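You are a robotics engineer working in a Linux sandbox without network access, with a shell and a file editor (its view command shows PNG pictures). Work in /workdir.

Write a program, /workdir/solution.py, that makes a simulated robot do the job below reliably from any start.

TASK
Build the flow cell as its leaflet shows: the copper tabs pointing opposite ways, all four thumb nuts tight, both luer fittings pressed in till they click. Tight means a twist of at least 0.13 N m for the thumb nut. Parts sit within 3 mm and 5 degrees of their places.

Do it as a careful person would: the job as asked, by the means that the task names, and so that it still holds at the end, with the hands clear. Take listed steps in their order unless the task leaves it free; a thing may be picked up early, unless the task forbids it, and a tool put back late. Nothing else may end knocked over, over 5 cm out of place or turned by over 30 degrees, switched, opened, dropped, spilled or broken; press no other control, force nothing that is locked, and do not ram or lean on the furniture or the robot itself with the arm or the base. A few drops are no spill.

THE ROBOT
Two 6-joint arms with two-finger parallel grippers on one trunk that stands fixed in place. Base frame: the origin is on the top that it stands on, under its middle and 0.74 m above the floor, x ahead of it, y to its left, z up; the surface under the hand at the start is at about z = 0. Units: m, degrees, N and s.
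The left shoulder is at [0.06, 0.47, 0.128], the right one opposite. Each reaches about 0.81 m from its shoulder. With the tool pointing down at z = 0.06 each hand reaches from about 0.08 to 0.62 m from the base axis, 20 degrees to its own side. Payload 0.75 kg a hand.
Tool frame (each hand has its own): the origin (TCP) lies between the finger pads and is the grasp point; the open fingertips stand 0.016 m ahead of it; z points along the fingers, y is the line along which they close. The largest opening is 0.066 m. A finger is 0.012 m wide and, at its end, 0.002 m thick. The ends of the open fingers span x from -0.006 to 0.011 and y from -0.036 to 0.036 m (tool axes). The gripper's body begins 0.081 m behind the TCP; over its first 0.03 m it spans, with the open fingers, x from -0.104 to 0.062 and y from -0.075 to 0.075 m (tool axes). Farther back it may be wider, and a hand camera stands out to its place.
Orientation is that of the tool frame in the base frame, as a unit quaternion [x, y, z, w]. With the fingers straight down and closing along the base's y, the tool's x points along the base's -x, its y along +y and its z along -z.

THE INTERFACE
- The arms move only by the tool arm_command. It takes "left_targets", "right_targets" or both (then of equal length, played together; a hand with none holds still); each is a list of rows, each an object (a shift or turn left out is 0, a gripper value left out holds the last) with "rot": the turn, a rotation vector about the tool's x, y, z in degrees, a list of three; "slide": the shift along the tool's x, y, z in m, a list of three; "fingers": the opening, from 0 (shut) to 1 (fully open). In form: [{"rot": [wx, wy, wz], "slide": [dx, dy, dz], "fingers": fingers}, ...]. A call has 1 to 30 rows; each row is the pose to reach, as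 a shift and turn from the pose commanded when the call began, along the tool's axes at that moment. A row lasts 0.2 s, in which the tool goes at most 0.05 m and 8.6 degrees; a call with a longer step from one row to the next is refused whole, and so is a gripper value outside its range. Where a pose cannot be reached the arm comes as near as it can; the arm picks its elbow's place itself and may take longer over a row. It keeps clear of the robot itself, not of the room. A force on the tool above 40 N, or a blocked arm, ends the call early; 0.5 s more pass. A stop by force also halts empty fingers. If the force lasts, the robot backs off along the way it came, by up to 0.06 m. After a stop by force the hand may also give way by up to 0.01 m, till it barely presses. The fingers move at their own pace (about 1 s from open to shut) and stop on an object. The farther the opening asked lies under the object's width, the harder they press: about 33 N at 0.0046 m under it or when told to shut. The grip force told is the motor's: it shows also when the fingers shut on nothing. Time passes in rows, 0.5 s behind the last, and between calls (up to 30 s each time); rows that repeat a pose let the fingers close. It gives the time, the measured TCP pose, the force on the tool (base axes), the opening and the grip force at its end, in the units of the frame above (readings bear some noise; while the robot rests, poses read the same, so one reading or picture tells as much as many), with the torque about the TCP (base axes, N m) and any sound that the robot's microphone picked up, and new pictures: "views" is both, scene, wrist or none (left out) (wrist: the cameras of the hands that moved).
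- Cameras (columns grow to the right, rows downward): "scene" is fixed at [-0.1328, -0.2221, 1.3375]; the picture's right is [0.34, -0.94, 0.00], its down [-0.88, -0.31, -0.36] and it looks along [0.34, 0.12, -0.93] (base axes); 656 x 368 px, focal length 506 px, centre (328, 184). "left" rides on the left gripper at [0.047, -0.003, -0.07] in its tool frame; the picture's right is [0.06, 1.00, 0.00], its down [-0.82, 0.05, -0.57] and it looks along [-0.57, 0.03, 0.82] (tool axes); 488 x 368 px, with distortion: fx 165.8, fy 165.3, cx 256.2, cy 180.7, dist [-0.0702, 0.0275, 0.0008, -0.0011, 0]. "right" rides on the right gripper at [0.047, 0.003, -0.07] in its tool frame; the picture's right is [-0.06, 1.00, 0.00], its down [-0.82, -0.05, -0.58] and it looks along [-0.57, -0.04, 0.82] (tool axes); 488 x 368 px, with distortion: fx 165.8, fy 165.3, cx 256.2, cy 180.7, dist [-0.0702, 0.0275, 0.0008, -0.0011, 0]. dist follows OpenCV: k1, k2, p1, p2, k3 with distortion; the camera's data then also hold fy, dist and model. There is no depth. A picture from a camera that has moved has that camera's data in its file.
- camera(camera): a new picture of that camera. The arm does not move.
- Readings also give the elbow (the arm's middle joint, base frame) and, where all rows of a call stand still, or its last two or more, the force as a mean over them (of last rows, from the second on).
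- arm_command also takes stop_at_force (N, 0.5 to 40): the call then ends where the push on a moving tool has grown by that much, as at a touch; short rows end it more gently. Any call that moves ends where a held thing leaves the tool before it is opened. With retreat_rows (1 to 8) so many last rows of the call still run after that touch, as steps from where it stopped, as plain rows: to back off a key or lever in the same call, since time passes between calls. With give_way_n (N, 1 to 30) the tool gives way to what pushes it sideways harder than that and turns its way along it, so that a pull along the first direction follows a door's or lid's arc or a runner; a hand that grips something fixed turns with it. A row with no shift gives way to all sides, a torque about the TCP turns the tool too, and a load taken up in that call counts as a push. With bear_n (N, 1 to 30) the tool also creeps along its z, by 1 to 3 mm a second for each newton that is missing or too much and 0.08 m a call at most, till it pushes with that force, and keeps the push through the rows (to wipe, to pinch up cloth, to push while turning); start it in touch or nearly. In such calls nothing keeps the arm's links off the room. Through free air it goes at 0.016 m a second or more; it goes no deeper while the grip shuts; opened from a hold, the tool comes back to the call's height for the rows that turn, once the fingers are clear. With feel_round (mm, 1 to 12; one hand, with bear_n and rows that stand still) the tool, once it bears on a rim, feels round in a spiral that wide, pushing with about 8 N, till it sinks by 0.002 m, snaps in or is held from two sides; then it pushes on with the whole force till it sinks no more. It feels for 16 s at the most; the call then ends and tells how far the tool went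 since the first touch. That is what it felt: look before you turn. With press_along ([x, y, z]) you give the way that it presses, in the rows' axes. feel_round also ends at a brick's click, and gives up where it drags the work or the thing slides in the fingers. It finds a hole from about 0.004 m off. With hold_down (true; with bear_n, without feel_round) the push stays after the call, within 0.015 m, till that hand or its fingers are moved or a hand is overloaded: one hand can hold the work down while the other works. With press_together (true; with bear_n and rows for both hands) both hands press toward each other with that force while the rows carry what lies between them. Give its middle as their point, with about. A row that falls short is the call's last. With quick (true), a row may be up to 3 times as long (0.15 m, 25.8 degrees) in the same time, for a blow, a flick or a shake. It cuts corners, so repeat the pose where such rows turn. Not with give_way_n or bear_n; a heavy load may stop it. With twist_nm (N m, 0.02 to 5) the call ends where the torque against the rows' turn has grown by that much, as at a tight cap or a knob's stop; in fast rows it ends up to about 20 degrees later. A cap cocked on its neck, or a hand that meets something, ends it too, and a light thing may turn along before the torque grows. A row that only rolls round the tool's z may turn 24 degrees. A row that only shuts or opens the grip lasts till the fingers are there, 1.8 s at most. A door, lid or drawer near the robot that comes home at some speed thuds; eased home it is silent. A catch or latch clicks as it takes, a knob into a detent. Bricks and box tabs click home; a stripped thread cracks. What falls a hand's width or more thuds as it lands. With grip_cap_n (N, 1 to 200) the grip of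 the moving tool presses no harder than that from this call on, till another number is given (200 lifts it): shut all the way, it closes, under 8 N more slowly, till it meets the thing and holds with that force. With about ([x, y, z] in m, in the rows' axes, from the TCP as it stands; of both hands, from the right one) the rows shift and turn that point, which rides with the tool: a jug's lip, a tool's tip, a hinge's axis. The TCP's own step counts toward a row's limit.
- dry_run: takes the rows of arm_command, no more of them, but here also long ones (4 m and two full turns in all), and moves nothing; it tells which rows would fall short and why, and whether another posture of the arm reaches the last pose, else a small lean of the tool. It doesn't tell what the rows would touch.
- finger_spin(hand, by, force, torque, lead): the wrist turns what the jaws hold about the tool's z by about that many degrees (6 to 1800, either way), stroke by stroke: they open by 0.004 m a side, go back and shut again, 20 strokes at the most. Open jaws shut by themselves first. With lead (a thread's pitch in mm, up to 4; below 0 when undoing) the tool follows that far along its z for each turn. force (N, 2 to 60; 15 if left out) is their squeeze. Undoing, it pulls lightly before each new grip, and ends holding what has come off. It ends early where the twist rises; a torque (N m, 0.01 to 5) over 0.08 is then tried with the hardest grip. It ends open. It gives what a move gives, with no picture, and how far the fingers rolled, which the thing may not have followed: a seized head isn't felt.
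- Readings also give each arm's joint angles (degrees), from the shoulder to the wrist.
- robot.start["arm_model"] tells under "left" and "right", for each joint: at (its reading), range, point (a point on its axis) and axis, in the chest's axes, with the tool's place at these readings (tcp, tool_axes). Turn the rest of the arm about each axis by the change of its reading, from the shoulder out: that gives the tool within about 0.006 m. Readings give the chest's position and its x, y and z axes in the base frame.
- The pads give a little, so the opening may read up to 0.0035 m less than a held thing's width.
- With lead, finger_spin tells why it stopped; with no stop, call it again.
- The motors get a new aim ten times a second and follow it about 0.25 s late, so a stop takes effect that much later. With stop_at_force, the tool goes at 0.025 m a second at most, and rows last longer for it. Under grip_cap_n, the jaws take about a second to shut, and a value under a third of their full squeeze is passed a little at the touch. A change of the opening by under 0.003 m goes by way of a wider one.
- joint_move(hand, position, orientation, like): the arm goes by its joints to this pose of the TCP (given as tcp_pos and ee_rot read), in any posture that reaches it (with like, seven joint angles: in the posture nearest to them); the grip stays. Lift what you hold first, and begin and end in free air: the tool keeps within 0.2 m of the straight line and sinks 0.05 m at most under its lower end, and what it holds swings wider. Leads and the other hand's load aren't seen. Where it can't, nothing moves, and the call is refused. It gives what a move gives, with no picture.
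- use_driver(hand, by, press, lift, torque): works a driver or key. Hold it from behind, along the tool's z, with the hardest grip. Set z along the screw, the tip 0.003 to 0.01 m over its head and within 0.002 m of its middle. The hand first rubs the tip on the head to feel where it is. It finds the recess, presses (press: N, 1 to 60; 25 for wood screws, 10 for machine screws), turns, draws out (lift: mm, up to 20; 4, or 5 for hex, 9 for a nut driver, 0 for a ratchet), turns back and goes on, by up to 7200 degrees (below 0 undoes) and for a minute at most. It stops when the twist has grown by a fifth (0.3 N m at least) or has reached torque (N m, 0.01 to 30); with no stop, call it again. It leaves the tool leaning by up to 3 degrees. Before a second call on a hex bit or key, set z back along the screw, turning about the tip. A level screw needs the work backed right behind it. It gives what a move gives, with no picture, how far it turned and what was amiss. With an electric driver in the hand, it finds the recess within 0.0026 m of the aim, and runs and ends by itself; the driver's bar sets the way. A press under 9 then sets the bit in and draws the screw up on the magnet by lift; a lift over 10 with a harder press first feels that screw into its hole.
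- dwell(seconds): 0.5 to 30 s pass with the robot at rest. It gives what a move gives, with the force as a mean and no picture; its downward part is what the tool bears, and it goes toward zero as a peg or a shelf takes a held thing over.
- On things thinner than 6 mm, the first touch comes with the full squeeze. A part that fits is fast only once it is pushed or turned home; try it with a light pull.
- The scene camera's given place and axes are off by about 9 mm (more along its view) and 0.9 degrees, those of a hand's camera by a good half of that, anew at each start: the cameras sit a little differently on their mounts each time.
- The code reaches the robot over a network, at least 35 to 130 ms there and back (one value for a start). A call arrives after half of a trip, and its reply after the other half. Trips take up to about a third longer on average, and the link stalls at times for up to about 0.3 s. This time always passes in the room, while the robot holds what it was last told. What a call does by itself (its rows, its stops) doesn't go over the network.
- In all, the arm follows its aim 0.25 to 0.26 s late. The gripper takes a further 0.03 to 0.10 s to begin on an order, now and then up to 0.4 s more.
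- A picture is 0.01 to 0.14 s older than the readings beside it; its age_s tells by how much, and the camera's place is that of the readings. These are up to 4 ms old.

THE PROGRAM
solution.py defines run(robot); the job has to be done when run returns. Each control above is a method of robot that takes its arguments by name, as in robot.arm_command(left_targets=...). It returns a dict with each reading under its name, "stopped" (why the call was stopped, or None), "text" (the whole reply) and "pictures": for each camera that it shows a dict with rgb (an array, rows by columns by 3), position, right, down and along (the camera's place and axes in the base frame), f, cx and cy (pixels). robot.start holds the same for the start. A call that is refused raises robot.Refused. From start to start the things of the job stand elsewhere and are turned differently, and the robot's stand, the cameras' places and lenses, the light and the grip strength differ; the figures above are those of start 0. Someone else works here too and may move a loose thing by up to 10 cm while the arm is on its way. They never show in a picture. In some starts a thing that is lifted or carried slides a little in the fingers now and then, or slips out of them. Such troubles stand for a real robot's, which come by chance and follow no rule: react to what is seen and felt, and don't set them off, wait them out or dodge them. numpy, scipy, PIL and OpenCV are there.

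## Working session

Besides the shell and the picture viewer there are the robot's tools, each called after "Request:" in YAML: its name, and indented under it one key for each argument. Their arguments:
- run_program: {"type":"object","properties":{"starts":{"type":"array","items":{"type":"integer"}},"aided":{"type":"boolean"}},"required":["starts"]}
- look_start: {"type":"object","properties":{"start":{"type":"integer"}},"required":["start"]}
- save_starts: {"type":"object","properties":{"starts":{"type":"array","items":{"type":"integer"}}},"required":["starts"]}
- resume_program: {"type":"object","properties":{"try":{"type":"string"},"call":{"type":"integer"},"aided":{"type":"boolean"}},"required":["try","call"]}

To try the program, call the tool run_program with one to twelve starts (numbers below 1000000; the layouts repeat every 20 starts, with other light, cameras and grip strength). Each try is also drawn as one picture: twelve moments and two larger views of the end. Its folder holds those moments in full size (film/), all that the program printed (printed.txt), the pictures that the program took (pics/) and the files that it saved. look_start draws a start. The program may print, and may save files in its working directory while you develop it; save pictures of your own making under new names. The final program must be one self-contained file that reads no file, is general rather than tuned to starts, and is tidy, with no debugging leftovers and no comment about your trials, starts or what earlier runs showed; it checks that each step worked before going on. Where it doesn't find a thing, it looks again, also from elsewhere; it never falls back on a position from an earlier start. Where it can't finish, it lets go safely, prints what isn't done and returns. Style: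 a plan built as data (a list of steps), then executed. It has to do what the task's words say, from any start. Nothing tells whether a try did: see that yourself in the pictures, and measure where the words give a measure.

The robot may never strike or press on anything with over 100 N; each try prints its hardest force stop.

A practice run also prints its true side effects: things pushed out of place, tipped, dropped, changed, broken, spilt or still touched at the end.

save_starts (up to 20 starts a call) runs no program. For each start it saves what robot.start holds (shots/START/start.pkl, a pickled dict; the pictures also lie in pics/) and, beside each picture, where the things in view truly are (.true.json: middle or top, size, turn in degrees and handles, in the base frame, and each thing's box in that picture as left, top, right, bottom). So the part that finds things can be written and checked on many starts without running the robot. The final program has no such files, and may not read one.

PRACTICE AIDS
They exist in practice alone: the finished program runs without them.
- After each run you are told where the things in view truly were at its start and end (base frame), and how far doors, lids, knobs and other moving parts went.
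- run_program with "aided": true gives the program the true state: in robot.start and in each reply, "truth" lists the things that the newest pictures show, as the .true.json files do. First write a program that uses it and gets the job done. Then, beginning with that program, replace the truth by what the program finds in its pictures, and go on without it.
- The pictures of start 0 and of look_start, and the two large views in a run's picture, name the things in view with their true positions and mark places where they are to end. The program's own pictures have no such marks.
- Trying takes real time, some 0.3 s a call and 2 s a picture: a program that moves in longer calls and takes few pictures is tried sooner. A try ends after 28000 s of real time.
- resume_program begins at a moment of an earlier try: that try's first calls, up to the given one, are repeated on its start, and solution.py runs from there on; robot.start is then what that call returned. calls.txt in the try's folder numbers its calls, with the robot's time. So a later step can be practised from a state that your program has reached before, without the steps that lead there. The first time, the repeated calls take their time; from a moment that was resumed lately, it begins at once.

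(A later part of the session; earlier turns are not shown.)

```bash
cd /workdir && wc -l src/*.py && cat src/a_head.py src/b_shapes.py
```

```text
  104 src/a_head.py
  289 src/b_shapes.py
  248 src/c_view.py
  385 src/d_arm.py
  529 src/f_skills.py
   56 src/g_plan.py
 1611 total
"""Builds the flow cell of the leaflet with two soft arms, guided by their hand cameras.

Lengths are in metres and poses are 4 x 4 matrices in the base frame. The frame of a
part lies in the middle of its underside, with x along its long side.
"""
from dataclasses import dataclass, field
from functools import cached_property
from itertools import islice

import cv2
import numpy as np
from scipy.spatial.transform import Rotation

MM = 0.001


class Trouble(Exception):
    """A step did not work out as it should."""


class Dropped(Trouble):
    """The part has left the fingers."""


class Missing(Trouble):
    """The part that the step before has fitted is not there."""


# ---------------------------------------------------------------- geometry

def frame(position=(0, 0, 0), rotation=None):
    pose = np.eye(4)
    pose[:3, 3] = position
    if rotation is not None:
        pose[:3, :3] = rotation
    return pose


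def twist(step):
    """The pose given by a shift and a rotation vector."""
    return frame(step[:3], cv2.Rodrigues(np.array(step[3:], float))[0])


def untwist(pose):
    return np.r_[pose[:3, 3], Rotation.from_matrix(pose[:3, :3]).as_rotvec()]


def level(position, yaw=0.0):
    """An upright pose, turned by yaw degrees."""
    return twist([*position, 0, 0, np.radians(yaw)])


def pointing_down(position, yaw=0.0, tilt=0.0):
    """A tool pose; with tilt, the fingers point forward and the camera comes lower."""
    return level(position, yaw) @ twist([0, 0, 0, 0, np.radians(180 - tilt), 0])


def inverse(pose):
    return frame(-pose[:3, :3].T @ pose[:3, 3], pose[:3, :3].T)


def apply(pose, points):
    return np.asarray(points) @ pose[:3, :3].T + pose[:3, 3]


def raised(pose, height):
    return frame((0, 0, height)) @ pose


def at_height(pose, z):
    return raised(pose, z - pose[2, 3])


def heading(pose):
    """The yaw of a part or of the tool in degrees, read off its y axis."""
    return np.degrees(np.arctan2(-pose[0, 1], pose[1, 1]))


def lean(pose):
    """The angle between a pose's z axis and the vertical, in degrees."""
    return np.degrees(np.arccos(np.clip(pose[2, 2], -1, 1)))


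def wrap(angle, period=360):
    return (angle + period / 2) % period - period / 2


def apart(a, b):
    """The distance between two poses along the table."""
    return np.hypot(*(a[:2, 3] - b[:2, 3]))


def between(a, b, share):
    return a @ twist(untwist(inverse(a) @ b) * share)


def unit(vectors):
    return vectors / (np.linalg.norm(vectors, axis=-1, keepdims=True) + 1e-12)


def ramp(value, low, high):
    """Zero at low, one at high."""
    return np.clip((value - low) / (high - low), 0, 1)


# ---------------------------------------------------------------- the parts' shapes

PLATE = np.array([45, 29]) * MM
WINDOW = np.array([22, 14]) * MM
FELT = np.array([21.35, 13.35]) * MM
SLAB = np.array([62, 46]) * MM
SLAB_TOP, FLOOR_TOP, ROD_TOP = 12 * MM, 24 * MM, 82 * MM
RODS = np.array([(36, 21), (-36, -21), (36, -21), (-36, 21)]) * MM
PORTS = np.array([(13, 0), (-13, 0)]) * MM
REST_HEIGHT = 15 * MM
NUT_RADIUS = 10.2 * MM
LUER_RADIUS, LUER_STEM, LUER_SHOULDER = 6.2 * MM, 8 * MM, 23 * MM
HEIGHT = {"copper": 2 * MM, "graphite": 5 * MM, "gasket": 1.8 * MM, "frame": 8 * MM,
          "membrane": 1.5 * MM, "end plate": 10 * MM, "felt": 7 * MM, "nut": 16 * MM,
          "luer": 30 * MM}
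PLATES = ("copper", "graphite", "gasket", "frame", "membrane", "end plate")
ROUND = ("nut", "luer")
HUES = {"luer": -24, "gasket": 9, "copper": 38, "nut": 72, "membrane": 73}
DARKNESS = {"graphite": -0.4, "felt": -0.4, "cell": -0.75}
SHINY = ("copper", "nut")
GRIP_WIDTH = {**dict.fromkeys(PLATES, 2 * PLATE[1]), "felt": 2 * FELT[1],
              "nut": 2 * NUT_RADIUS, "luer": 2 * LUER_RADIUS}


def segment(a, b, count, weight=1.0):
    """Edge samples along a line: rows of point, tangent, weight and polarity.

    The polarity is 1 where the picture must be darker on the left-hand side, else 0.
    """
    a, b = np.array(a, float), np.array(b, float)
    share = (np.arange(count)[:, None] + 0.5) / count
    return np.c_[a + share * (b - a), np.tile((*unit(b - a), weight, 0), (count, 1))]


def circle(middle, z, radius, count, weight=1.0):
    angle = np.arange(count) * 2 * np.pi / count
    c, s = np.cos(angle), np.sin(angle)
    return np.c_[middle[0] + radius * c, middle[1] + radius * s, np.full(count, z),
                 -s, c, 0 * c, np.full(count, weight), 0 * c]


def weighted(edges, factor):
    return edges * (1, 1, 1, 1, 1, 1, factor, 1)


def placed(pose, edges):
    return np.c_[apply(pose, edges[:, :3]), edges[:, 3:6] @ pose[:3, :3].T, edges[:, 6:]]


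def dark_inside(edges):
    return np.c_[edges[:, :7], np.ones(len(edges))]


def rectangle(half, z, weight=1.0, x=0.0):
    corners = np.array([(1, -1), (1, 1), (-1, 1), (-1, -1), (1, -1)]) * half + (x, 0)
    sides = []
    for a, b in zip(corners, corners[1:]):
        trim = 2.5 * MM * unit(b - a)
        count = int(np.linalg.norm(b - a) / (3 * MM))
        sides.append(segment((*(a + trim), z), (*(b - trim), z), count, weight))
    return np.vstack(sides)


def block(half, bottom, top, eye, aloft=False):
    """The edges of a block that show from the eye; a wall seen edge-on blurs its rim.

    The foot of a wall is lost in its shadow, unless the block is aloft.
    """
    rim = rectangle(half, top)
    sight = eye - rim[:, :3]
    facing = sight[:, 0] * rim[:, 4] - sight[:, 1] * rim[:, 3]
    wall = (top - bottom) * facing / (sight ** 2).sum(1)
    if aloft:
        rim[wall > 0, 2] = bottom
        return rim
    rim[(wall > 0.003) & (wall < 0.018), 6] = 0.15
    return np.vstack([rim, rectangle(half, bottom, 0.2)[wall >= 0.018]])


def barrel(middle, radius, bottom, top, eye, count, weight=1.0):
    """The two outlines of an upright cylinder's wall."""
    sight = eye[:2] - middle
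    near = min(radius / (np.linalg.norm(sight) + 1e-9), 1.0)
    toward = unit(sight)
    across = np.array([-toward[1], toward[0]]) * np.sqrt(1 - near ** 2)
    feet = [middle + radius * (near * toward + side * across) for side in (1, -1)]
    weight *= np.linalg.norm(sight) > max(1.5 * radius, 0.2 * abs(eye[2] - top))
    return np.vstack([segment((*foot, bottom), (*foot, top), count, weight) for foot in feet])


def near_arc(radius, z, eye, count, weight=1.0):
    """The part of a cylinder's rim that lies toward the eye."""
    rim = circle((0, 0), z, radius, count, weight)
    sight = unit(eye - rim[:, :3])
    return rim[(sight[:, :2] * rim[:, :2]).sum(1) > 0.15 * radius]


def top_face(kind):
    """The edges on the upper side of a part."""
    z = HEIGHT[kind]
    if kind == "nut":
        return np.vstack([circle((0, 0), z, NUT_RADIUS, 36), circle((0, 0), z, 2.6 * MM, 14)])
    if kind == "luer":
        return circle((0, 0), LUER_SHOULDER, LUER_RADIUS, 24)
    if kind == "felt":
        return rectangle(FELT, z)
    return np.vstack([rectangle(PLATE, z), markings(kind)])


def markings(kind):
    """The holes, the window and the tab of a plate."""
    z = HEIGHT[kind]
    edges = [circle(rod, z, 3 * MM, 12) for rod in RODS]
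    if kind in ("gasket", "frame"):
        edges.append(rectangle(WINDOW, z))
    elif kind != "membrane":
        edges += [circle(port, z, 1.9 * MM, 8) for port in PORTS]
    if kind == "copper":
        tab = rectangle(np.array([10, 8]) * MM, z, x=55 * MM)
        edges += [tab[tab[:, 0] > 46 * MM], circle((57.5 * MM, 0), z, 2 * MM, 8)]
    return np.vstack(edges)


def inset(kind, points):
    """How far points lie inside a part's outline as seen from above; below zero outside."""
    def box(half, x=0.0):
        return (half - np.abs(points - (x, 0))).min(-1)

    if kind in ROUND:
        return GRIP_WIDTH[kind] / 2 - np.linalg.norm(points, axis=-1)
    if kind == "felt":
        return box(FELT)
    if kind == "cell":
        return np.minimum(box(SLAB), -box(PLATE + 2 * MM))
    if kind == "copper":
        return np.maximum(box(PLATE), box(np.array([20, 8]) * MM, 45 * MM))
    return np.minimum(box(PLATE), -box(WINDOW)) if kind in ("gasket", "frame") else box(PLATE)


def hidden(points, eye, pose, half):
    """Which points a box hides from the eye."""
    local = inverse(pose)
    start = apply(local, points)
    way = apply(local, eye) - start
    way[np.abs(way) < 1e-9] = 1e-9
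    ends = np.stack([(-half - start) / way, (half - start) / way])
    enter, leave = ends.min(0).max(1), ends.max(0).min(1)
    return (enter < leave) & (leave > 0) & (enter < 1)


def solid(half, bottom, top, middle=(0, 0)):
    """A box as its pose and half sizes."""
    return frame((*middle, (bottom + top) / 2)), np.r_[half, (top - bottom) / 2]


def unhidden(edges, eye, boxes):
    for pose, half in boxes:
        edges = edges[~hidden(edges[:, :3], eye, pose, half)]
    return edges


def luer_edges(eye, aloft):
    middle, top, thin = np.zeros(2), HEIGHT["luer"], np.full(2, 2.4 * MM)
    stem = np.vstack([near_arc(1.8 * MM, 0, eye, 14), barrel(middle, 1.8 * MM, 0, LUER_STEM, eye, 6)])
    stem = unhidden(stem, eye, [solid(np.full(2, LUER_RADIUS), LUER_STEM - 0.5 * MM, top)])
    foot = near_arc(LUER_RADIUS, LUER_STEM, eye, 24)
    rim = unhidden(top_face("luer"), eye, [solid(thin, LUER_SHOULDER, top)])
    return np.vstack([weighted(stem, 1 if aloft else 0.3), foot, rim,
                      barrel(middle, LUER_RADIUS, LUER_STEM, LUER_SHOULDER, eye, 8),
                      barrel(middle, 2.1 * MM, LUER_SHOULDER + 1 * MM, top - 1 * MM, eye, 3, 0.7),
                      circle(middle, top, 2.1 * MM, 10, 0.5)])


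@dataclass(eq=False)
class Part:
    kind: str
    pose: np.ndarray
    score: float = 1.0

    def faces(self):
        """Flat outlines by which to search for the part."""
        return [top_face(self.kind)]

    def edges(self, eye, aloft=False):
        """The edges that show from an eye point, both in the part's frame."""
        top = HEIGHT[self.kind]
        if self.kind == "nut":
            return np.vstack([top_face("nut"), near_arc(NUT_RADIUS, 4 * MM, eye, 36, 0.2),
                              barrel(np.zeros(2), NUT_RADIUS, 5 * MM, top, eye, 4, 0.5)])
        if self.kind == "luer":
            return luer_edges(eye, aloft)
        if self.kind == "felt":
            return block(FELT, 0, top, eye, aloft)
        edges = block(PLATE, 0, top, eye, aloft)
        if self.kind == "copper":
            edges = edges[(edges[:, 0] < 44 * MM) | (np.abs(edges[:, 1]) > 9 * MM)]
        return np.vstack([edges, markings(self.kind)])

    def outline(self, eye):
        """The edges that show while the part is in the fingers."""
        return self.edges(eye, aloft=True)

    def boxes(self):
        """Boxes that hold the part, in its frame."""
        round_ones = {"nut": np.full(2, NUT_RADIUS), "luer": np.full(2, LUER_RADIUS), "felt": FELT}
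        top = HEIGHT[self.kind]
        boxes = [solid(round_ones.get(self.kind, PLATE) + 1 * MM, 0, top)]
        if self.kind == "copper":
            boxes.append(solid(np.array([11, 9]) * MM, 0, top, (55 * MM, 0)))
        return boxes


@dataclass(eq=False)
class Cell(Part):
    """The base with all that has been fitted on it; their poses are in the base's frame."""
    fitted: list = field(default_factory=list)

    def plates(self):
        return [part for part in self.fitted if part.kind in PLATES]

    def top(self):
        return FLOOR_TOP + sum(HEIGHT[plate.kind] for plate in self.plates())

    def faces(self):
        return [rectangle(SLAB, SLAB_TOP), rectangle(PLATE, self.top())]

    def rods(self):
        return [solid(np.full(2, 3 * MM), self.top(), ROD_TOP, rod) for rod in RODS]

    def boxes(self):
        return [solid(SLAB, 0, SLAB_TOP), solid(PLATE, SLAB_TOP, self.top()), *self.rods(),
                *self.fittings()]

    def fittings(self):
        """Boxes round what stands out of the stack: tabs, nuts and luers."""
        return [(part.pose @ pose, half) for part in self.fitted
                for pose, half in part.boxes()[part.kind in (*PLATES, "felt"):]]

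    def edges(self, eye):
        """The plates have play on the rods, so their edges count for less than the base's."""
        top, plates = self.top(), self.plates()
        slab = unhidden(dark_inside(block(SLAB, 0, SLAB_TOP, eye)), eye,
                        [solid(PLATE + 1.5 * MM, SLAB_TOP, top)])
        face = block(PLATE, SLAB_TOP, top, eye)
        if plates:
            face = weighted(np.vstack([face, placed(plates[-1].pose, markings(plates[-1].kind))]), 0.35)
        edges = [unhidden(np.vstack([slab, face]), eye, self.rods() + self.fittings())]
        edges += [placed(part.pose, weighted(top_face("nut"), 0.5))
                  for part in self.fitted if part.kind == "nut"]
        if top < ROD_TOP - 20 * MM:
            edges += [barrel(rod, 2.5 * MM, top + 3 * MM, ROD_TOP - 5 * MM, eye,
                             int((ROD_TOP - top) / (6 * MM)), 0.7) for rod in RODS]
        return np.vstack(edges)


FINGERTIP = 16 * MM
FULL_OPENING = 66 * MM


def finger_edges(opening):
    """The fingers' outlines in the tool frame, each with the finger on its left-hand side."""
    lines = [((-2.71, 0.34, 12.3), (-18.72, 4.79, -31.7), 30), ((7.7, 0, 16), (-0.3, 0, 16), 6),
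             ((12.9, 11.53, -6.7), (9.22, 2.96, 12.3), 20)]
    edges = []
    for side in (1, -1):
        for a, b, count in lines:
            ends = (np.array([a, b]) * MM + (0, opening / 2, 0)) * (1, side, 1)
            edges.append(segment(*ends[::side], count))
    return dark_inside(np.vstack(edges))


def finger_outlines(opening):
    outline = np.array([(-30, 7, -58), (-18.7, 4.3, -31.7), (-2.2, -0.7, 16.5), (9.2, -0.7, 17),
                        (14, 12, -6.7), (26, 26, -25), (33, 70, -40), (0, 90, -65)]) * MM
    return [(outline + (0, opening / 2, 0)) * (1, side, 1) for side in (1, -1)]


def hand_points():
    """Points on the hand's body and round its camera, in the tool frame."""
    body = np.meshgrid(np.linspace(-104, 62, 9), np.linspace(-75, 75, 9), (-81, -140))
    camera = np.meshgrid((27, 47, 67), (-20, 0, 20), (-55,))
    return np.vstack([np.reshape(grid, (3, -1)).T for grid in (body, camera)]) * MM


def gap(points, pose, half):
    """How far the nearest of some points is from a box."""
    return np.linalg.norm(np.maximum(np.abs(apply(inverse(pose), points)) - half, 0), axis=1).min()
```

```bash
cd /workdir && cat src/c_view.py
```

```text
# ---------------------------------------------------------------- pictures

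LEAST_SCORE = 0.45


@dataclass
class Fit:
    """Where a shape lies before a camera, the share of it in sight, and the share borne out."""
    pose: np.ndarray
    information: np.ndarray
    shown: float
    support: float


class View:
    """One picture with its lens, and what stands in the way in it."""

    def __init__(self, picture):
        self.rgb = np.asarray(picture["rgb"])[..., :3]
        self.image = cv2.GaussianBlur(self.rgb.astype(np.float32), (0, 0), 0.6)
        axes = np.column_stack([picture["right"], picture["down"], picture["along"]])
        self.pose = frame(picture["position"], Rotation.from_matrix(axes).as_matrix())
        self.focal = np.array([picture["f"], picture.get("fy", picture["f"])])
        self.centre = np.array([picture["cx"], picture["cy"]])
        self.lens = np.array(picture.get("dist", np.zeros(5)), float)
        self.clear = np.zeros(self.rgb.shape[:2], np.float32)
        self.clear[3:-3, 3:-3] = 1
        self.covers = []

    def pixels(self, points):
        """Projects points that are given in the camera's frame."""
        depth = np.maximum(points[..., 2], 0.1 * np.abs(points[..., :2]).max(-1) + 1e-4)
        x, y = points[..., 0] / depth, points[..., 1] / depth
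        k1, k2, p1, p2, k3 = self.lens
        r = x * x + y * y
        gain = 1 + r * (k1 + r * (k2 + r * k3))
        bent = [x * gain + 2 * p1 * x * y + p2 * (r + 2 * x * x),
                y * gain + 2 * p2 * x * y + p1 * (r + 2 * y * y)]
        return np.stack(bent, -1) * self.focal + self.centre

    @staticmethod
    def lookup(image, pixels, how=cv2.INTER_LINEAR):
        pixels = np.clip(pixels, -100, 2000).astype(np.float32)
        return cv2.remap(image, pixels[..., 0], pixels[..., 1], how)

    def block_out(self, outline):
        """Marks a polygon, given in the camera's frame, as hiding what is behind it."""
        rim = np.vstack([np.linspace(a, b, 6) for a, b in zip(outline, np.roll(outline, -1, 0))])
        cv2.fillPoly(self.clear, [np.clip(self.pixels(rim), -3000, 3000).astype(np.int32)], 0)

    def cover(self, pose, boxes, margin=0.0):
        """Marks boxes, given in the frame of a pose, as hiding what is in and behind them."""
        self.covers += [(inverse(self.pose) @ pose @ middle, half + margin) for middle, half in boxes]

    def shows(self, points):
        """Which of the points, in the camera's frame, are in plain sight."""
        flat = points.reshape(-1, 3)
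        seen = self.lookup(self.clear, self.pixels(points)).ravel() > 0.99
        for pose, half in self.covers:
            seen &= ~hidden(flat, np.zeros(3), pose, half)
        return seen.reshape(points.shape[:-1])

    def trace(self, pose, edges, reach):
        """Looks across each edge sample for the picture's edge: its place, normal and clarity."""
        pixels = self.pixels(apply(pose, edges[:, :3]))
        along = unit(self.pixels(apply(pose, edges[:, :3] + 1e-4 * edges[:, 3:6])) - pixels)
        normal = np.c_[along[:, 1], -along[:, 0]]
        steps = np.arange(-reach - 1, reach + 1.01, 0.5)
        profile = self.lookup(self.image, pixels[:, None] + steps[:, None] * normal[:, None],
                              cv2.INTER_CUBIC)
        change = profile[:, 2:] - profile[:, :-2]
        grey = change.mean(2)
        slope = np.sqrt(grey ** 2 + 4 * change.var(2)) * (grey * edges[:, 7:] <= 0)
        peak = (slope[:, 1:-1] >= slope[:, :-2]) & (slope[:, 1:-1] > slope[:, 2:])
        merit = peak * np.sqrt(slope[:, 1:-1]) * np.exp(-0.5 * (steps[2:-2] / reach) ** 2)
        rows, best = np.arange(len(edges)), merit.argmax(1) + 1
        before, at, after = (slope[rows, best + i] for i in (-1, 0, 1))
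        shift = np.clip(0.25 * (before - after) / np.minimum(before - 2 * at + after, -1e-6), -1, 1)
        contrast = at / (profile[rows, best + 1].mean(1) + 40)
        clarity = np.clip((contrast - 0.015) / 0.035, 0, 1) * peak.any(1)
        return pixels + (steps[best + 1] + shift)[:, None] * normal, normal, clarity

    def fit(self, pose, shape, spread, reaches=(5, 4, 3, 2, 1.5), start=None):
        """Lays a shape's edges on the picture's, near a pose known with the covariance spread."""
        first, prior = pose, np.linalg.inv(spread)
        pose = pose if start is None else start
        nudges = [twist(step) for step in np.eye(6) * 1e-5]
        for reach in reaches:
            edges = shape(inverse(pose)[:3, 3])
            whole = edges[:, 6].sum()
            edges = edges[self.shows(apply(pose, edges[None, :, :3]))[0] & (edges[:, 6] > 0)]
            if len(edges) < 8:
                return Fit(first, np.zeros((6, 6)), 0.0, 0.0)
            found, normal, clarity = self.trace(pose, edges, reach)
            for width in (0.6, 0.35, 0.35):
                poses = [pose] + [pose @ nudge for nudge in nudges]
                pixels = self.pixels(np.stack([apply(each, edges[:, :3]) for each in poses]))
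                misses = ((pixels - found) * normal).sum(2)
                miss, slope = misses[0], (misses[1:] - misses[0]).T / 1e-5
                weight = edges[:, 6] * clarity / (1 + (miss / (width * reach)) ** 2) ** 2
                weight /= 0.2 + 0.004 * weight.sum()
                information = slope.T @ (slope * weight[:, None])
                pull = slope.T @ (weight * miss) + prior @ untwist(inverse(first) @ pose)
                pose = pose @ twist(-np.linalg.solve(information + prior, pull))
        support = np.average(clarity * (np.abs(miss) < 0.9), weights=edges[:, 6])
        return Fit(pose, information, edges[:, 6].sum() / whole, support)

    def grope(self, pose, shape, spread, samples=1500, count=4):
        """Like fit, for a first pose that may be far off: tries the best of many poses round it."""
        steps = 1.3 * np.random.default_rng(0).multivariate_normal(np.zeros(6), spread, samples)
        poses = np.array([pose @ twist(step) for step in steps])
        edges = shape(inverse(pose)[:3, 3])
        edges = edges[edges[:, 6] > 0.3]
        points = edges[:, :3] @ poses[:, :3, :3].transpose(0, 2, 1) + poses[:, None, :3, 3]
        pixels = self.pixels(points)
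        along = self.pixels(points + 1e-4 * edges[:, 3:6] @ poses[:, :3, :3].transpose(0, 2, 1))
        x, y = np.moveaxis(unit(along - pixels), -1, 0)
        field = self.lookup(cv2.GaussianBlur(edge_directions(self.image), (0, 0), 1.2), pixels)
        seen = self.lookup(self.clear, pixels)
        agreement = (field[..., 0] * (y * y - x * x) - field[..., 1] * 2 * x * y) * seen
        scores = agreement.sum(1) / (seen.sum(1) + 0.2 * len(edges))
        starts = [pose, *poses[np.argsort(-scores)[:count]]]
        return max((self.fit(pose, shape, spread, start=start) for start in starts),
                   key=lambda fit: fit.support * np.sqrt(fit.shown))

    def silhouette(self, pose, edges, shifts):
        """How well edges part a dark shape from a lighter ground, for each shift of the camera."""
        points = apply(pose, edges[:, :3]) - shifts[:, None]
        pixels = self.pixels(points)
        along = unit(self.pixels(points + 1e-4 * edges[:, 3:6] @ pose[:3, :3].T) - pixels)
        aside = 2.5 * np.stack([-along[..., 1], along[..., 0]], -1)
        light = cv2.GaussianBlur(np.log(self.image.max(2) + 30), (0, 0), 1.2)
        contrast = self.lookup(light, pixels + aside) - self.lookup(light, pixels - aside)
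        return np.clip(contrast, -1, 1).mean(1)

    @cached_property
    def tones(self):
        """Lightness, redness and yellowness as logarithms, against the picture's plain grey."""
        logs = np.log(self.image + 4)
        light = logs.mean(2)
        plain = (np.ptp(logs, axis=2) < 0.25) & (self.clear > 0)
        logs -= np.median(logs[plain & (light >= np.percentile(light[plain], 35))], 0)
        return np.dstack([logs.mean(2), logs[..., 0] - logs[..., 1], logs[..., 1] - logs[..., 2]])

    def paint(self, kind):
        """How well each pixel has the colour of a kind of part, from zero to one."""
        light, red, yellow = np.moveaxis(self.tones, -1, 0)
        strength = np.hypot(red, yellow)
        if kind not in HUES:
            dark = DARKNESS.get(kind)
            shade = ramp(light, dark + 0.25, dark) if dark else ramp(light, -0.4, -0.1)
            return (shade * ramp(strength, 0.19, 0.1)).astype(np.float32)
        off = np.abs(wrap(np.degrees(np.arctan2(yellow, red)) - HUES[kind]))
        paint = ramp(off, 22, 11) * ramp(strength, 0.1, 0.3)
        glare = ramp(self.image.min(2), 225, 250) * (kind in SHINY)
        return np.maximum(paint, 0.5 * glare).astype(np.float32)

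    def from_above(self, ground, z, size, grain):
        """Where a grid on the plane z of a frame lies in the picture, and where it is clear."""
        x, y = np.meshgrid(*(np.arange(-half, half + 1) * grain for half in size))
        points = apply(inverse(self.pose) @ ground, np.dstack([x, y, np.full_like(x, z)]))
        return self.pixels(points), cv2.erode(self.shows(points).astype(np.float32), np.ones((3, 3)))

    def match(self, part, ground, span, grain, count):
        """The poses round ground at which a part's outline and colour match best: (score, pose)."""
        faces = part.faces()
        radius = max(np.hypot(*face[:, :2].T).max() for face in faces)
        margin = int((radius + 0.009) / grain) + 1
        size = np.round(np.broadcast_to(span, 2) / grain).astype(int)
        grids = [self.from_above(ground, face[0, 2], size + margin, grain) for face in faces]
        fields = [edge_directions(self.lookup(self.image, pixels)) * clear[..., None] for pixels, clear in grids]
        paint = (self.lookup(self.paint(part.kind), grids[0][0]) - 0.5) * grids[0][1]
        window = np.dstack(np.meshgrid(*[np.arange(-margin, margin + 1) * grain] * 2))
        symmetry = 1 if part.kind in ROUND else 360 if part.kind == "copper" else 180
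        yaws = np.linspace(0, symmetry, int(np.radians(symmetry) * radius / (2.4 * grain)) + 1, endpoint=False)
        whole, scores = sum(len(face) for face in faces), []
        for yaw in yaws:
            turn, total, seen = level((0, 0, 0), yaw), 0, 0
            for face, directions, (_, clear) in zip(faces, fields, grids):
                column, row = (np.round(apply(turn, face[:, :3])[:, :2] / grain).astype(int) + margin).T
                x, y = apply(turn, face[:, 3:6])[:, :2].T
                stencil = np.zeros((*window.shape[:2], 3))
                np.add.at(stencil, (row, column), np.c_[y * y - x * x, -2 * x * y, x * x + y * y])
                total = total + correlate(directions, stencil[..., :2])
                seen = seen + correlate(clear, stencil[..., 2])
            colour = correlate(paint, colour_stencil(part.kind, window @ turn[:2, :2]))
            scores.append((total / np.maximum(0.75 * seen + 0.25 * whole, 0.5 * whole) + colour) / 2)
        best, turns, found = np.max(scores, 0), np.argmax(scores, 0), []
        for _ in range(count):
            row, column = np.unravel_index(best.argmax(), best.shape)
            place = (np.array([column, row]) - size) * grain
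            found.append((best[row, column], ground @ level((*place, 0), yaws[turns[row, column]])))
            cv2.circle(best, (int(column), int(row)), int(max(0.6 * radius, 0.02) / grain), -1, -1)
        return found

    def clutter(self, pose):
        """How unlike bare table the ground round a place is: near one in the leaflet's drawings."""
        pixels, clear = self.from_above(pose, 0.016, (24, 24), 1.7 * MM)
        radius = np.hypot(*np.mgrid[-24:25, -24:25]) * 1.7 * MM
        ring = (radius > 0.019) & (radius < 0.04) & (clear > 0)
        if not ring.any():
            return 1.0
        edges = np.linalg.norm(edge_directions(self.lookup(self.image, pixels)), axis=2)
        return ramp(np.median(edges[ring]), 0.02, 0.35)

    def recognise(self, kind, middle, span, grain):
        """The parts of a kind round a place, best first. Flat ones must outmatch all other kinds."""
        found = []
        for rival in [kind] if kind in ROUND else [*PLATES, "felt"]:
            ground = level((*middle, 0 if rival in ROUND else REST_HEIGHT))
            fine = grain * (1 if rival in PLATES else 0.55)
            found += [Part(rival, pose, score - (0.3 * self.clutter(pose) if rival in ROUND else 0))
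                      for score, pose in self.match(Part(rival, ground), ground, span, fine, 6)
                      if score > LEAST_SCORE]
        kept = []
        for part in sorted(found, key=lambda part: -part.score - 0.15 * (part.kind in PLATES)):
            if kind in ROUND or all(apart(part.pose, other.pose) > 0.045 for other in kept):
                kept.append(part)
        return [part for part in kept if part.kind == kind and part.score > LEAST_SCORE]


def colour_stencil(kind, points):
    """Weights that ask for a part's colour inside its outline, and for none round it."""
    depth = inset(kind, points)
    inside, outside = 1.0 * (depth > 1.2 * MM), 1.0 * ((depth < -3 * MM) & (depth > -9 * MM))
    middle = 1 + 3 * (np.abs(points) < WINDOW).all(-1) * (kind in PLATES)
    return inside * middle / (inside * middle).sum() - outside * middle / (outside * middle).sum()


def correlate(image, stencil):
    return cv2.matchTemplate(image.astype(np.float32), stencil.astype(np.float32), cv2.TM_CCORR)


def edge_directions(image):
    """For each pixel the doubled angle of the edge there, as a vector of length up to one."""
    grey = image.mean(2, keepdims=True)
    image = (grey + 2 * (image - grey)) / (cv2.blur(grey, (3, 3))[..., None] + 40)
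    gx, gy = cv2.Sobel(image, -1, 1, 0) / 8, cv2.Sobel(image, -1, 0, 1) / 8
    xx, yy, xy = (gx * gx).mean(2), (gy * gy).mean(2), (gx * gy).mean(2)
    return cv2.GaussianBlur(np.dstack([xx - yy, 2 * xy]) / (xx + yy + 0.0008)[..., None], (0, 0), 0.7)


def spread_of(shifts, turns):
    """A covariance of poses from standard deviations in mm and degrees."""
    shifts, turns = np.broadcast_to(shifts, 3), np.broadcast_to(turns, 3)
    return np.diag(np.r_[shifts * MM, np.radians(turns)] ** 2)
```

```bash
cd /workdir && cat src/d_arm.py
```

```text
# ---------------------------------------------------------------- arms

LIVE_JOINTS = [0, 1, 3, 4, 5, 6]
UPPER_ARM, FOREARM, HAND, ELBOW_KINK = 0.306, 0.300, 0.200, np.radians(11.3)
LONGEST_REACH = 0.599
FRICTION = np.radians([0.3, 0.55, 0.42, 0.15, 0.1, 0.33])
STIFFNESS = np.array([43.0, 265.0, 227.0, 10.0, 37.0, 10.0])
CARRY_HEIGHT = 0.135


class Chain:
    """The kinematics of one arm."""

    def __init__(self, model, chest):
        self.rest = np.radians(model["at"])[LIVE_JOINTS]
        self.limits = np.radians(model["range"])[LIVE_JOINTS]
        self.points = np.array(model["point"])[LIVE_JOINTS] + chest
        self.axes = unit(np.array(model["axis"])[LIVE_JOINTS])
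        axes = Rotation.from_matrix(np.array(model["tool_axes"]).T).as_matrix()
        self.tool = frame(model["tcp"] + chest, axes)
        self.shoulder = self.points[1]

    def forward(self, joints):
        """The tool's pose and its Jacobian."""
        pose, axes, points = np.eye(4), [], []
        for axis, point, angle in zip(self.axes, self.points, joints - self.rest):
            axes.append(pose[:3, :3] @ axis)
            points.append(apply(pose, point))
            turn = cv2.Rodrigues(axis * angle)[0]
            pose = pose @ frame(point - turn @ point, turn)
        pose = pose @ self.tool
        return pose, np.vstack([np.cross(axes, pose[:3, 3] - points).T, np.transpose(axes)])

    def solve(self, pose, joints=None):
        """The joint angles for a pose, starting from the given ones."""
        joints = self.guess(pose) if joints is None else joints
        for _ in range(15):
            here, jacobian = self.forward(joints)
            turn = Rotation.from_matrix(pose[:3, :3] @ here[:3, :3].T).as_rotvec()
            miss = np.r_[pose[:3, 3] - here[:3, 3], turn]
            if np.abs(miss).max() < 1e-5:
                break
            step = np.linalg.solve(jacobian.T @ jacobian + 1e-6 * np.eye(6), jacobian.T @ miss)
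            joints = joints + step / max(1.0, np.abs(step).max() / 0.4)
        return joints

    def wrist(self, pose):
        """From the shoulder to the wrist."""
        return pose[:3, 3] - HAND * pose[:3, 2] - self.shoulder

    def bearing(self, pose):
        x, y, _ = self.wrist(pose)
        return np.degrees(np.arctan2(y, x))

    def guess(self, pose):
        wrist = self.wrist(pose)
        span = np.clip(np.linalg.norm(wrist), 0.1, LONGEST_REACH)
        spread = np.arccos(span / (UPPER_ARM + FOREARM))
        slope = np.arctan2(np.hypot(*wrist[:2]), wrist[2])
        sense, bearing = self.axes[0, 2], self.bearing(pose)
        return np.array([sense * np.radians(bearing), slope - spread - ELBOW_KINK,
                         2 * spread + ELBOW_KINK, 0, np.pi - slope - spread,
                         sense * np.radians(wrap(bearing - heading(pose)))])

    def within_reach(self, pose):
        """The pose, shifted along the table into the ring that the arm can work in."""
        wrist = self.wrist(pose)
        farthest = np.sqrt(max(LONGEST_REACH ** 2 - wrist[2] ** 2, 0.04))
        radius = np.hypot(*wrist[:2])
        shift = (np.clip(radius, 0.14, farthest) - radius) * unit(wrist[:2])
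        return frame((*shift, 0)) @ pose

    def strain(self, pose):
        """Zero for a comfortable pose, one and more at the ends of reach or of a joint's range."""
        stretch = (np.linalg.norm(self.wrist(pose)) - 0.55) / (LONGEST_REACH - 0.55)
        if stretch >= 1:
            return stretch
        joints = self.solve(pose)
        room = np.minimum(joints - self.limits[:, 0], self.limits[:, 1] - joints).min()
        return max(0.0, stretch, (25 - np.degrees(room)) / 15, (30 - np.degrees(joints[4])) / 15,
                   (0.19 - np.hypot(*self.wrist(pose)[:2])) / 0.05)


class Arm:
    """One arm and its camera.

    The motors read the joints wrongly by steady offsets and the camera sits off its stated
    place. Both errors are learnt from what the camera sees (a Kalman filter), so that all
    poses given to and taken from this class are true ones.
    """

    def __init__(self, robot, side):
        self.robot, self.side = robot, side
        start = robot.start
        self.chain = Chain(start["arm_model"][side], np.array(start["chest position"]))
        self.offsets, self.sag, self.sense = np.zeros(6), np.zeros(6), np.zeros(6)
        self.sounds, self.idle = "", 0.0
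        self.take(start)
        self.aim = self.read
        self.mount = inverse(self.read) @ View(start["pictures"][side]).pose
        self.doubt = np.zeros((18, 18))
        self.doubt[:6, :6] = np.diag(np.radians([0.8, 0.6, 0.8, 2, 2, 3.5]) ** 2)
        self.doubt[6:12, 6:12] = spread_of(5, 0.4)
        self.seen_from = self.joints
        self.load = self.hold = None

    # ---- state

    def take(self, reply):
        side = self.side
        turn = Rotation.from_quat(reply[side + "_ee_rot"]).as_matrix()
        self.read = frame(reply[side + "_tcp_pos"], turn)
        self.joints = self.chain.solve(self.read, np.radians(reply[side + "_joint angles"])[LIVE_JOINTS])
        self.opening, self.push = reply[side + "_grip_width"], reply[side + "_wrist_force"][2]
        self.torque = -np.dot(reply[side + "_torque"], turn[:, 2])
        self.sounds += reply.get("heard") or ""
        self.reply = reply

    @property
    def pose(self):
        return self.chain.forward(self.joints + self.offsets)[0]

    def upright(self, place, rolled=0.0):
        """The pose that points straight down at a place, with the wrist rolled by so much."""
        return pointing_down(place, self.chain.bearing(pointing_down(place)) - rolled)

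    def joints_for(self, pose, near=None):
        near = self.joints if near is None else near
        return self.chain.solve(pose, near + self.offsets) - self.offsets

    def aim_for(self, joints, sense):
        """The command under which joints that move the given ways get to these angles."""
        return self.chain.forward(joints + self.sag + sense * FRICTION)[0]

    # ---- motion

    def send(self, aims, opening=None, **options):
        """Plays commanded poses, a row each; tells whether they ran to their end."""
        self.sense = np.zeros(6)
        for first in range(0, len(aims), 20):
            rows = []
            for aim in aims[first:first + 20]:
                step = untwist(inverse(self.aim) @ aim)
                rows.append({"slide": step[:3].tolist(), "rot": np.degrees(step[3:]).tolist()})
                if opening is not None:
                    rows[-1]["fingers"] = float(np.clip(opening / FULL_OPENING, 0, 1))
            self.take(self.robot.arm_command(**{self.side + "_targets": rows}, **options))
            self.aim = self.read if self.reply["stopped"] else aim
            if not self.reply["stopped"] and f"(row {len(rows)}:" in self.reply["text"]:
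                self.aim = self.aim_for(self.joints, 0)
            if self.load and self.opening < GRIP_WIDTH[self.load.kind] - 6 * MM:
                part, self.load = self.load, None
                log("   DROP", part.kind, "from", xyz(part.pose), "at", xyz(self.pose), self.reply.get("heard"), self.reply["stopped"])  #dev
                raise Dropped(f"the {part.kind} slipped out of the fingers")
            if self.reply["stopped"]:
                return False
        return True

    def follow(self, poses, opening=None, free=True, **options):
        """Goes through true poses, leading each joint by its friction."""
        path = [self.joints]
        for pose in poses:
            path.append(self.joints_for(pose, path[-1]))
        sense, aims = self.sense, [self.aim]
        for before, joints in zip(path, path[1:]):
            moving = np.abs(path[-1] - path[0]) + np.abs(joints - before) > np.radians(0.15)
            sense = np.where(moving & (joints != before), np.sign(joints - before), sense)
            aims += in_rows(aims[-1], self.aim_for(joints, sense))
        done = self.send(aims[1:] + aims[-1:], opening, **options)
        if done:
            self.sense = sense
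            if free:
                gain = 0.5 * (np.abs(path[-1] - path[max(len(path) - 4, 0)]) > np.radians(1))
                self.sag = np.clip(self.sag + gain * (path[-1] - self.joints), -0.03, 0.03)
        return done

    def glide(self, goal, step=0.02, **options):
        """A straight move."""
        here = self.pose
        way = untwist(inverse(here) @ goal)
        count = int(max(np.linalg.norm(way[:3]) / step, np.linalg.norm(way[3:]) / 0.12)) + 1
        shares = np.arange(1, count + 1) / count
        return self.follow([self.chain.within_reach(between(here, goal, s)) for s in shares], **options)

    def travel(self, goal, opening=None):
        """Goes up to carrying height, across and down, turning the way the wrist allows."""
        chain, here = self.chain, self.pose
        goal = chain.within_reach(goal)
        height = max(CARRY_HEIGHT, min(here[2, 3], goal[2, 3]))
        first, last = (raised(end, max(height - end[2, 3], 0)) for end in (here, goal))
        yaws = [chain.bearing(end) + wrap(heading(end) - chain.bearing(end)) for end in (first, last)]
        leans = [level((0, 0, 0), -yaw) @ frame(rotation=end[:3, :3])
                 for yaw, end in zip(yaws, (first, last))]
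        turn = abs(yaws[1] - yaws[0]) + abs(lean(first) - lean(last))
        count = int(max(np.linalg.norm(last[:3, 3] - first[:3, 3]) / 0.035, turn / 7)) + 1
        poses = climb(here, first)
        for share in np.arange(1, count + 1) / count:
            place = first[:3, 3] + share * (last[:3, 3] - first[:3, 3])
            poses.append(level(place, yaws[0] + share * (yaws[1] - yaws[0])) @ between(*leans, share))
        poses += poses[-1:] + climb(last, goal)
        return self.follow([chain.within_reach(pose) for pose in poses], opening)

    def run_up(self, goal, beyond=0.0):
        """Draws back upward and eases down to a pose, so that all joints slide as they arrive.

        With beyond, it then goes on straight down by so much.
        """
        joints = self.joints_for(goal)
        rise = self.joints_for(raised(goal, 0.01), joints) - joints
        side = np.where(np.abs(rise) > np.radians(0.25), np.sign(rise), -self.sense + (self.sense == 0))
        back = rise + side * np.maximum(np.radians(0.6) - np.abs(rise), 0)
        path = [joints + share * back for share in (0.85, 0.7, 0.55, 0.4, 0.27, 0.15, 0.06, 0)]
        path += [joints - rise * depth / 0.01 for depth in np.linspace(0, beyond, int(beyond / 0.0015) + 2)[1:]]
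        aims = [self.aim]
        for step, sense in [(joints + back, side)] * 2 + [(step, -side) for step in path]:
            aims += in_rows(aims[-1], self.aim_for(step, sense))
        done = self.send(aims[1:])
        self.sense = -side * done
        return joints

    def settle(self, goal, tolerance=0.7 * MM, tries=5):
        """Comes to rest at a pose, trying over again till it is close enough.

        The joints stick, so they cannot creep there; but a run-up ends much the same each time.
        """
        for attempt in range(tries):
            joints = self.run_up(goal)
            if self.reply["stopped"]:
                return False
            self.idle, miss = self.push, self.pose[:3, 3] - goal[:3, 3]
            gain = 0.9 if np.linalg.norm(miss) > 2.5 * MM else max(0.7 / (1 + attempt / 2), 0.35)
            self.sag = np.clip(self.sag + gain * (joints - self.joints), -0.03, 0.03)
            log("   settle", attempt, miss * 1000, round(wrap(heading(self.pose) - heading(goal)), 1))  #dev
            if np.hypot(*miss[:2]) < tolerance and abs(miss[2]) < 2 * MM:
                return True
        return False

    def sink(self, height, push):
        """Goes on down to a height, or till the tool bears harder by push than when it settled."""
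        left = self.pose[2, 3] - height + 6 * MM
        while self.push < self.idle + push and left > 0 and self.pose[2, 3] > height + 1.5 * MM:
            way, sense = min(self.pose[2, 3] - height, 4 * MM), self.sense
            if not self.send([raised(self.aim, -way * share) for share in (0.33, 0.66, 1, 1)]):
                return
            self.sense, left = sense, left - way

    def fingers(self, opening):
        sense = self.sense
        self.send([self.aim], opening)
        self.sense = sense

    @property
    def rolled(self):
        """The last joint's angle in degrees, counted round the tool's z."""
        return np.degrees(self.joints[5]) * np.sign(self.chain.axes[5] @ self.chain.tool[:3, 2])

    def roll(self, by, step=23, **options):
        """Turns the tool round its z."""
        count = int(np.ceil(abs(by) / step))
        return self.send([self.aim @ level((0, 0, 0), by * (i + 1) / count) for i in range(count)], **options)

    def wring(self):
        """Turns the tool on a little, and tells the torque that it takes."""
        self.roll(6, 2)
        return self.torque

    # ---- sight

    def look(self):
        """A picture from the hand, with the fingers and the load marked as being in the way."""
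        view = View(self.robot.camera(camera=self.side)["pictures"][self.side])
        view.pose = self.pose @ self.mount
        for outline in finger_outlines(self.opening):
            view.block_out(apply(inverse(self.mount), outline))
        if self.load:
            self.study_load(view)
        self.drift()
        return view

    def study_load(self, view):
        """Measures how the load sits in the fingers, and marks it as being in the way."""
        shape, pose = self.load.outline, inverse(self.mount) @ self.hold
        if self.load.kind in PLATES:
            fit = view.fit(pose, shape, spread_of(1, 3))
        else:
            fit = view.fit(pose, shape, spread_of(0.25, 0.3), (2, 1.5, 1.5))
        if fit.support < 0.75:
            wide = view.grope(pose, shape, spread_of((3, 1, 3), (2, 6, 1)))
            log("   grope", round(fit.support, 2), round(wide.support, 2))  #dev
            fit = wide if wide.support > fit.support + 0.1 else fit
        log("   load", round(fit.support, 2), round(fit.shown, 2), show(inverse(self.hold) @ self.mount @ fit.pose))  #dev
        if fit.support > 0.55:
            self.hold = self.mount @ fit.pose
        view.cover(self.pose @ self.hold, self.load.boxes())

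    def find_mount(self, views):
        """Learns where the camera sits from the fingers in its pictures: (view, opening) pairs."""
        line = np.arange(-21, 21.1, 1.5) * MM
        shifts = np.stack(np.meshgrid(line, line, line), -1).reshape(-1, 3)
        scores = sum(view.silhouette(inverse(self.mount), finger_edges(opening)[::2], shifts)
                     for view, opening in views)
        for _ in range(8):
            shift = shifts[scores.argmax()]
            scores[np.linalg.norm(shifts - shift, axis=1) < 3 * MM] = -np.inf
            tool, spread, support = inverse(self.mount @ frame(shift)), spread_of(3, 0.3), 1.0
            for view, opening in views:
                fit = view.fit(tool, lambda eye: finger_edges(opening), spread)
                tool, spread = fit.pose, np.linalg.inv(np.linalg.inv(spread) + fit.information)
                support = min(support, fit.support)
            log("   mount", _, round(support, 2))  #dev
            if support > 0.75:
                self.mount = inverse(tool)
                self.doubt[6:12, 6:12] = spread_of(0.4, 0.3)
                return True
        return False

    def expect(self, spread):
        """Begins to watch another part, whose pose is known with the covariance spread."""
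        self.doubt[12:, :] = self.doubt[:, 12:] = 0
        self.doubt[12:, 12:] = spread

    def sensitivity(self, pose):
        """How a part's pose before the camera changes with each quantity that is learnt."""
        tool, jacobian = self.chain.forward(self.joints + self.offsets)
        camera = tool @ self.mount
        axes = np.c_[jacobian[3:], np.zeros((3, 3)), camera[:3, :3]]
        shifts = np.c_[jacobian[:3], camera[:3, :3], np.zeros((3, 3))]
        pivots = np.array([tool[:3, 3]] * 6 + [camera[:3, 3]] * 6)
        shifts = shifts + np.cross(axes.T, pose[:3, 3] - pivots).T
        back = pose[:3, :3].T
        return np.c_[-np.vstack([back @ shifts, back @ axes]), np.eye(6)]

    def drift(self):
        """Lets the offsets grow less certain with the way that the joints have gone."""
        way = np.abs(self.joints - self.seen_from)
        way = np.minimum(way + 0.2 * way.sum(), 1.0)
        self.doubt[:6, :6] += np.diag((np.radians(0.02) + 0.003 * way) ** 2)
        self.seen_from = self.joints

    def behold(self, view, part, pose, least=0.7):
        """Searches a picture for the watched part round a pose; tells whether it shows plainly."""
        slope = self.sensitivity(pose)
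        fit = view.grope(inverse(view.pose) @ pose, part.edges, slope @ self.doubt @ slope.T)
        if fit.support < least or fit.shown < 0.55:
            log("   NOT SEEN", part.kind, round(fit.support, 2), round(fit.shown, 2))  #dev
            return False
        self.learn(view, part, pose, fit)
        return True

    def glimpse(self, view, part):
        """Learns what it can from the little that may show of a part whose pose is well known."""
        slope = self.sensitivity(part.pose)
        fit = view.fit(inverse(view.pose) @ part.pose, part.edges, slope @ self.doubt @ slope.T, (3, 2, 2, 1.5))
        if fit.support > 0.5:
            self.learn(view, part, part.pose, fit)
        else: log("   NOT SEEN glimpse", part.kind, round(fit.support, 2), round(fit.shown, 2))  #dev

    def learn(self, view, part, pose, fit):
        """Updates the calibration and the watched part's pose from a fit that began at pose."""
        slope = self.sensitivity(pose)
        spread = slope @ self.doubt @ slope.T
        gain = self.doubt @ slope.T @ np.linalg.inv(spread)
        change = gain @ untwist(inverse(pose) @ view.pose @ fit.pose)
        left = np.linalg.inv(np.linalg.inv(spread) + fit.information)
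        self.doubt = self.doubt - gain @ (spread - left) @ gain.T
        self.offsets = self.offsets + change[:6]
        log("   learn", part.kind, round(fit.support, 2), round(fit.shown, 2), "innov", show(inverse(pose) @ view.pose @ fit.pose), "offs", np.degrees(self.offsets), "sd", np.sqrt(np.diag(left))[:3] * 1e3)  #dev
        self.mount = self.mount @ twist(change[6:12])
        view.pose = self.pose @ self.mount
        part.pose = view.pose @ fit.pose
        log("      ->", xyz(part.pose))  #dev


def in_rows(start, goal):
    """Splits a commanded step into rows that are short enough."""
    way = untwist(inverse(start) @ goal)
    count = int(max(np.linalg.norm(way[:3]) / 0.047, np.degrees(np.linalg.norm(way[3:])) / 8.2)) + 1
    return [between(start, goal, (i + 1) / count) for i in range(count)]


def climb(start, goal):
    count = int(np.ceil(abs(goal[2, 3] - start[2, 3]) / 0.025))
    return [between(start, goal, (i + 1) / count) for i in range(count)]
```

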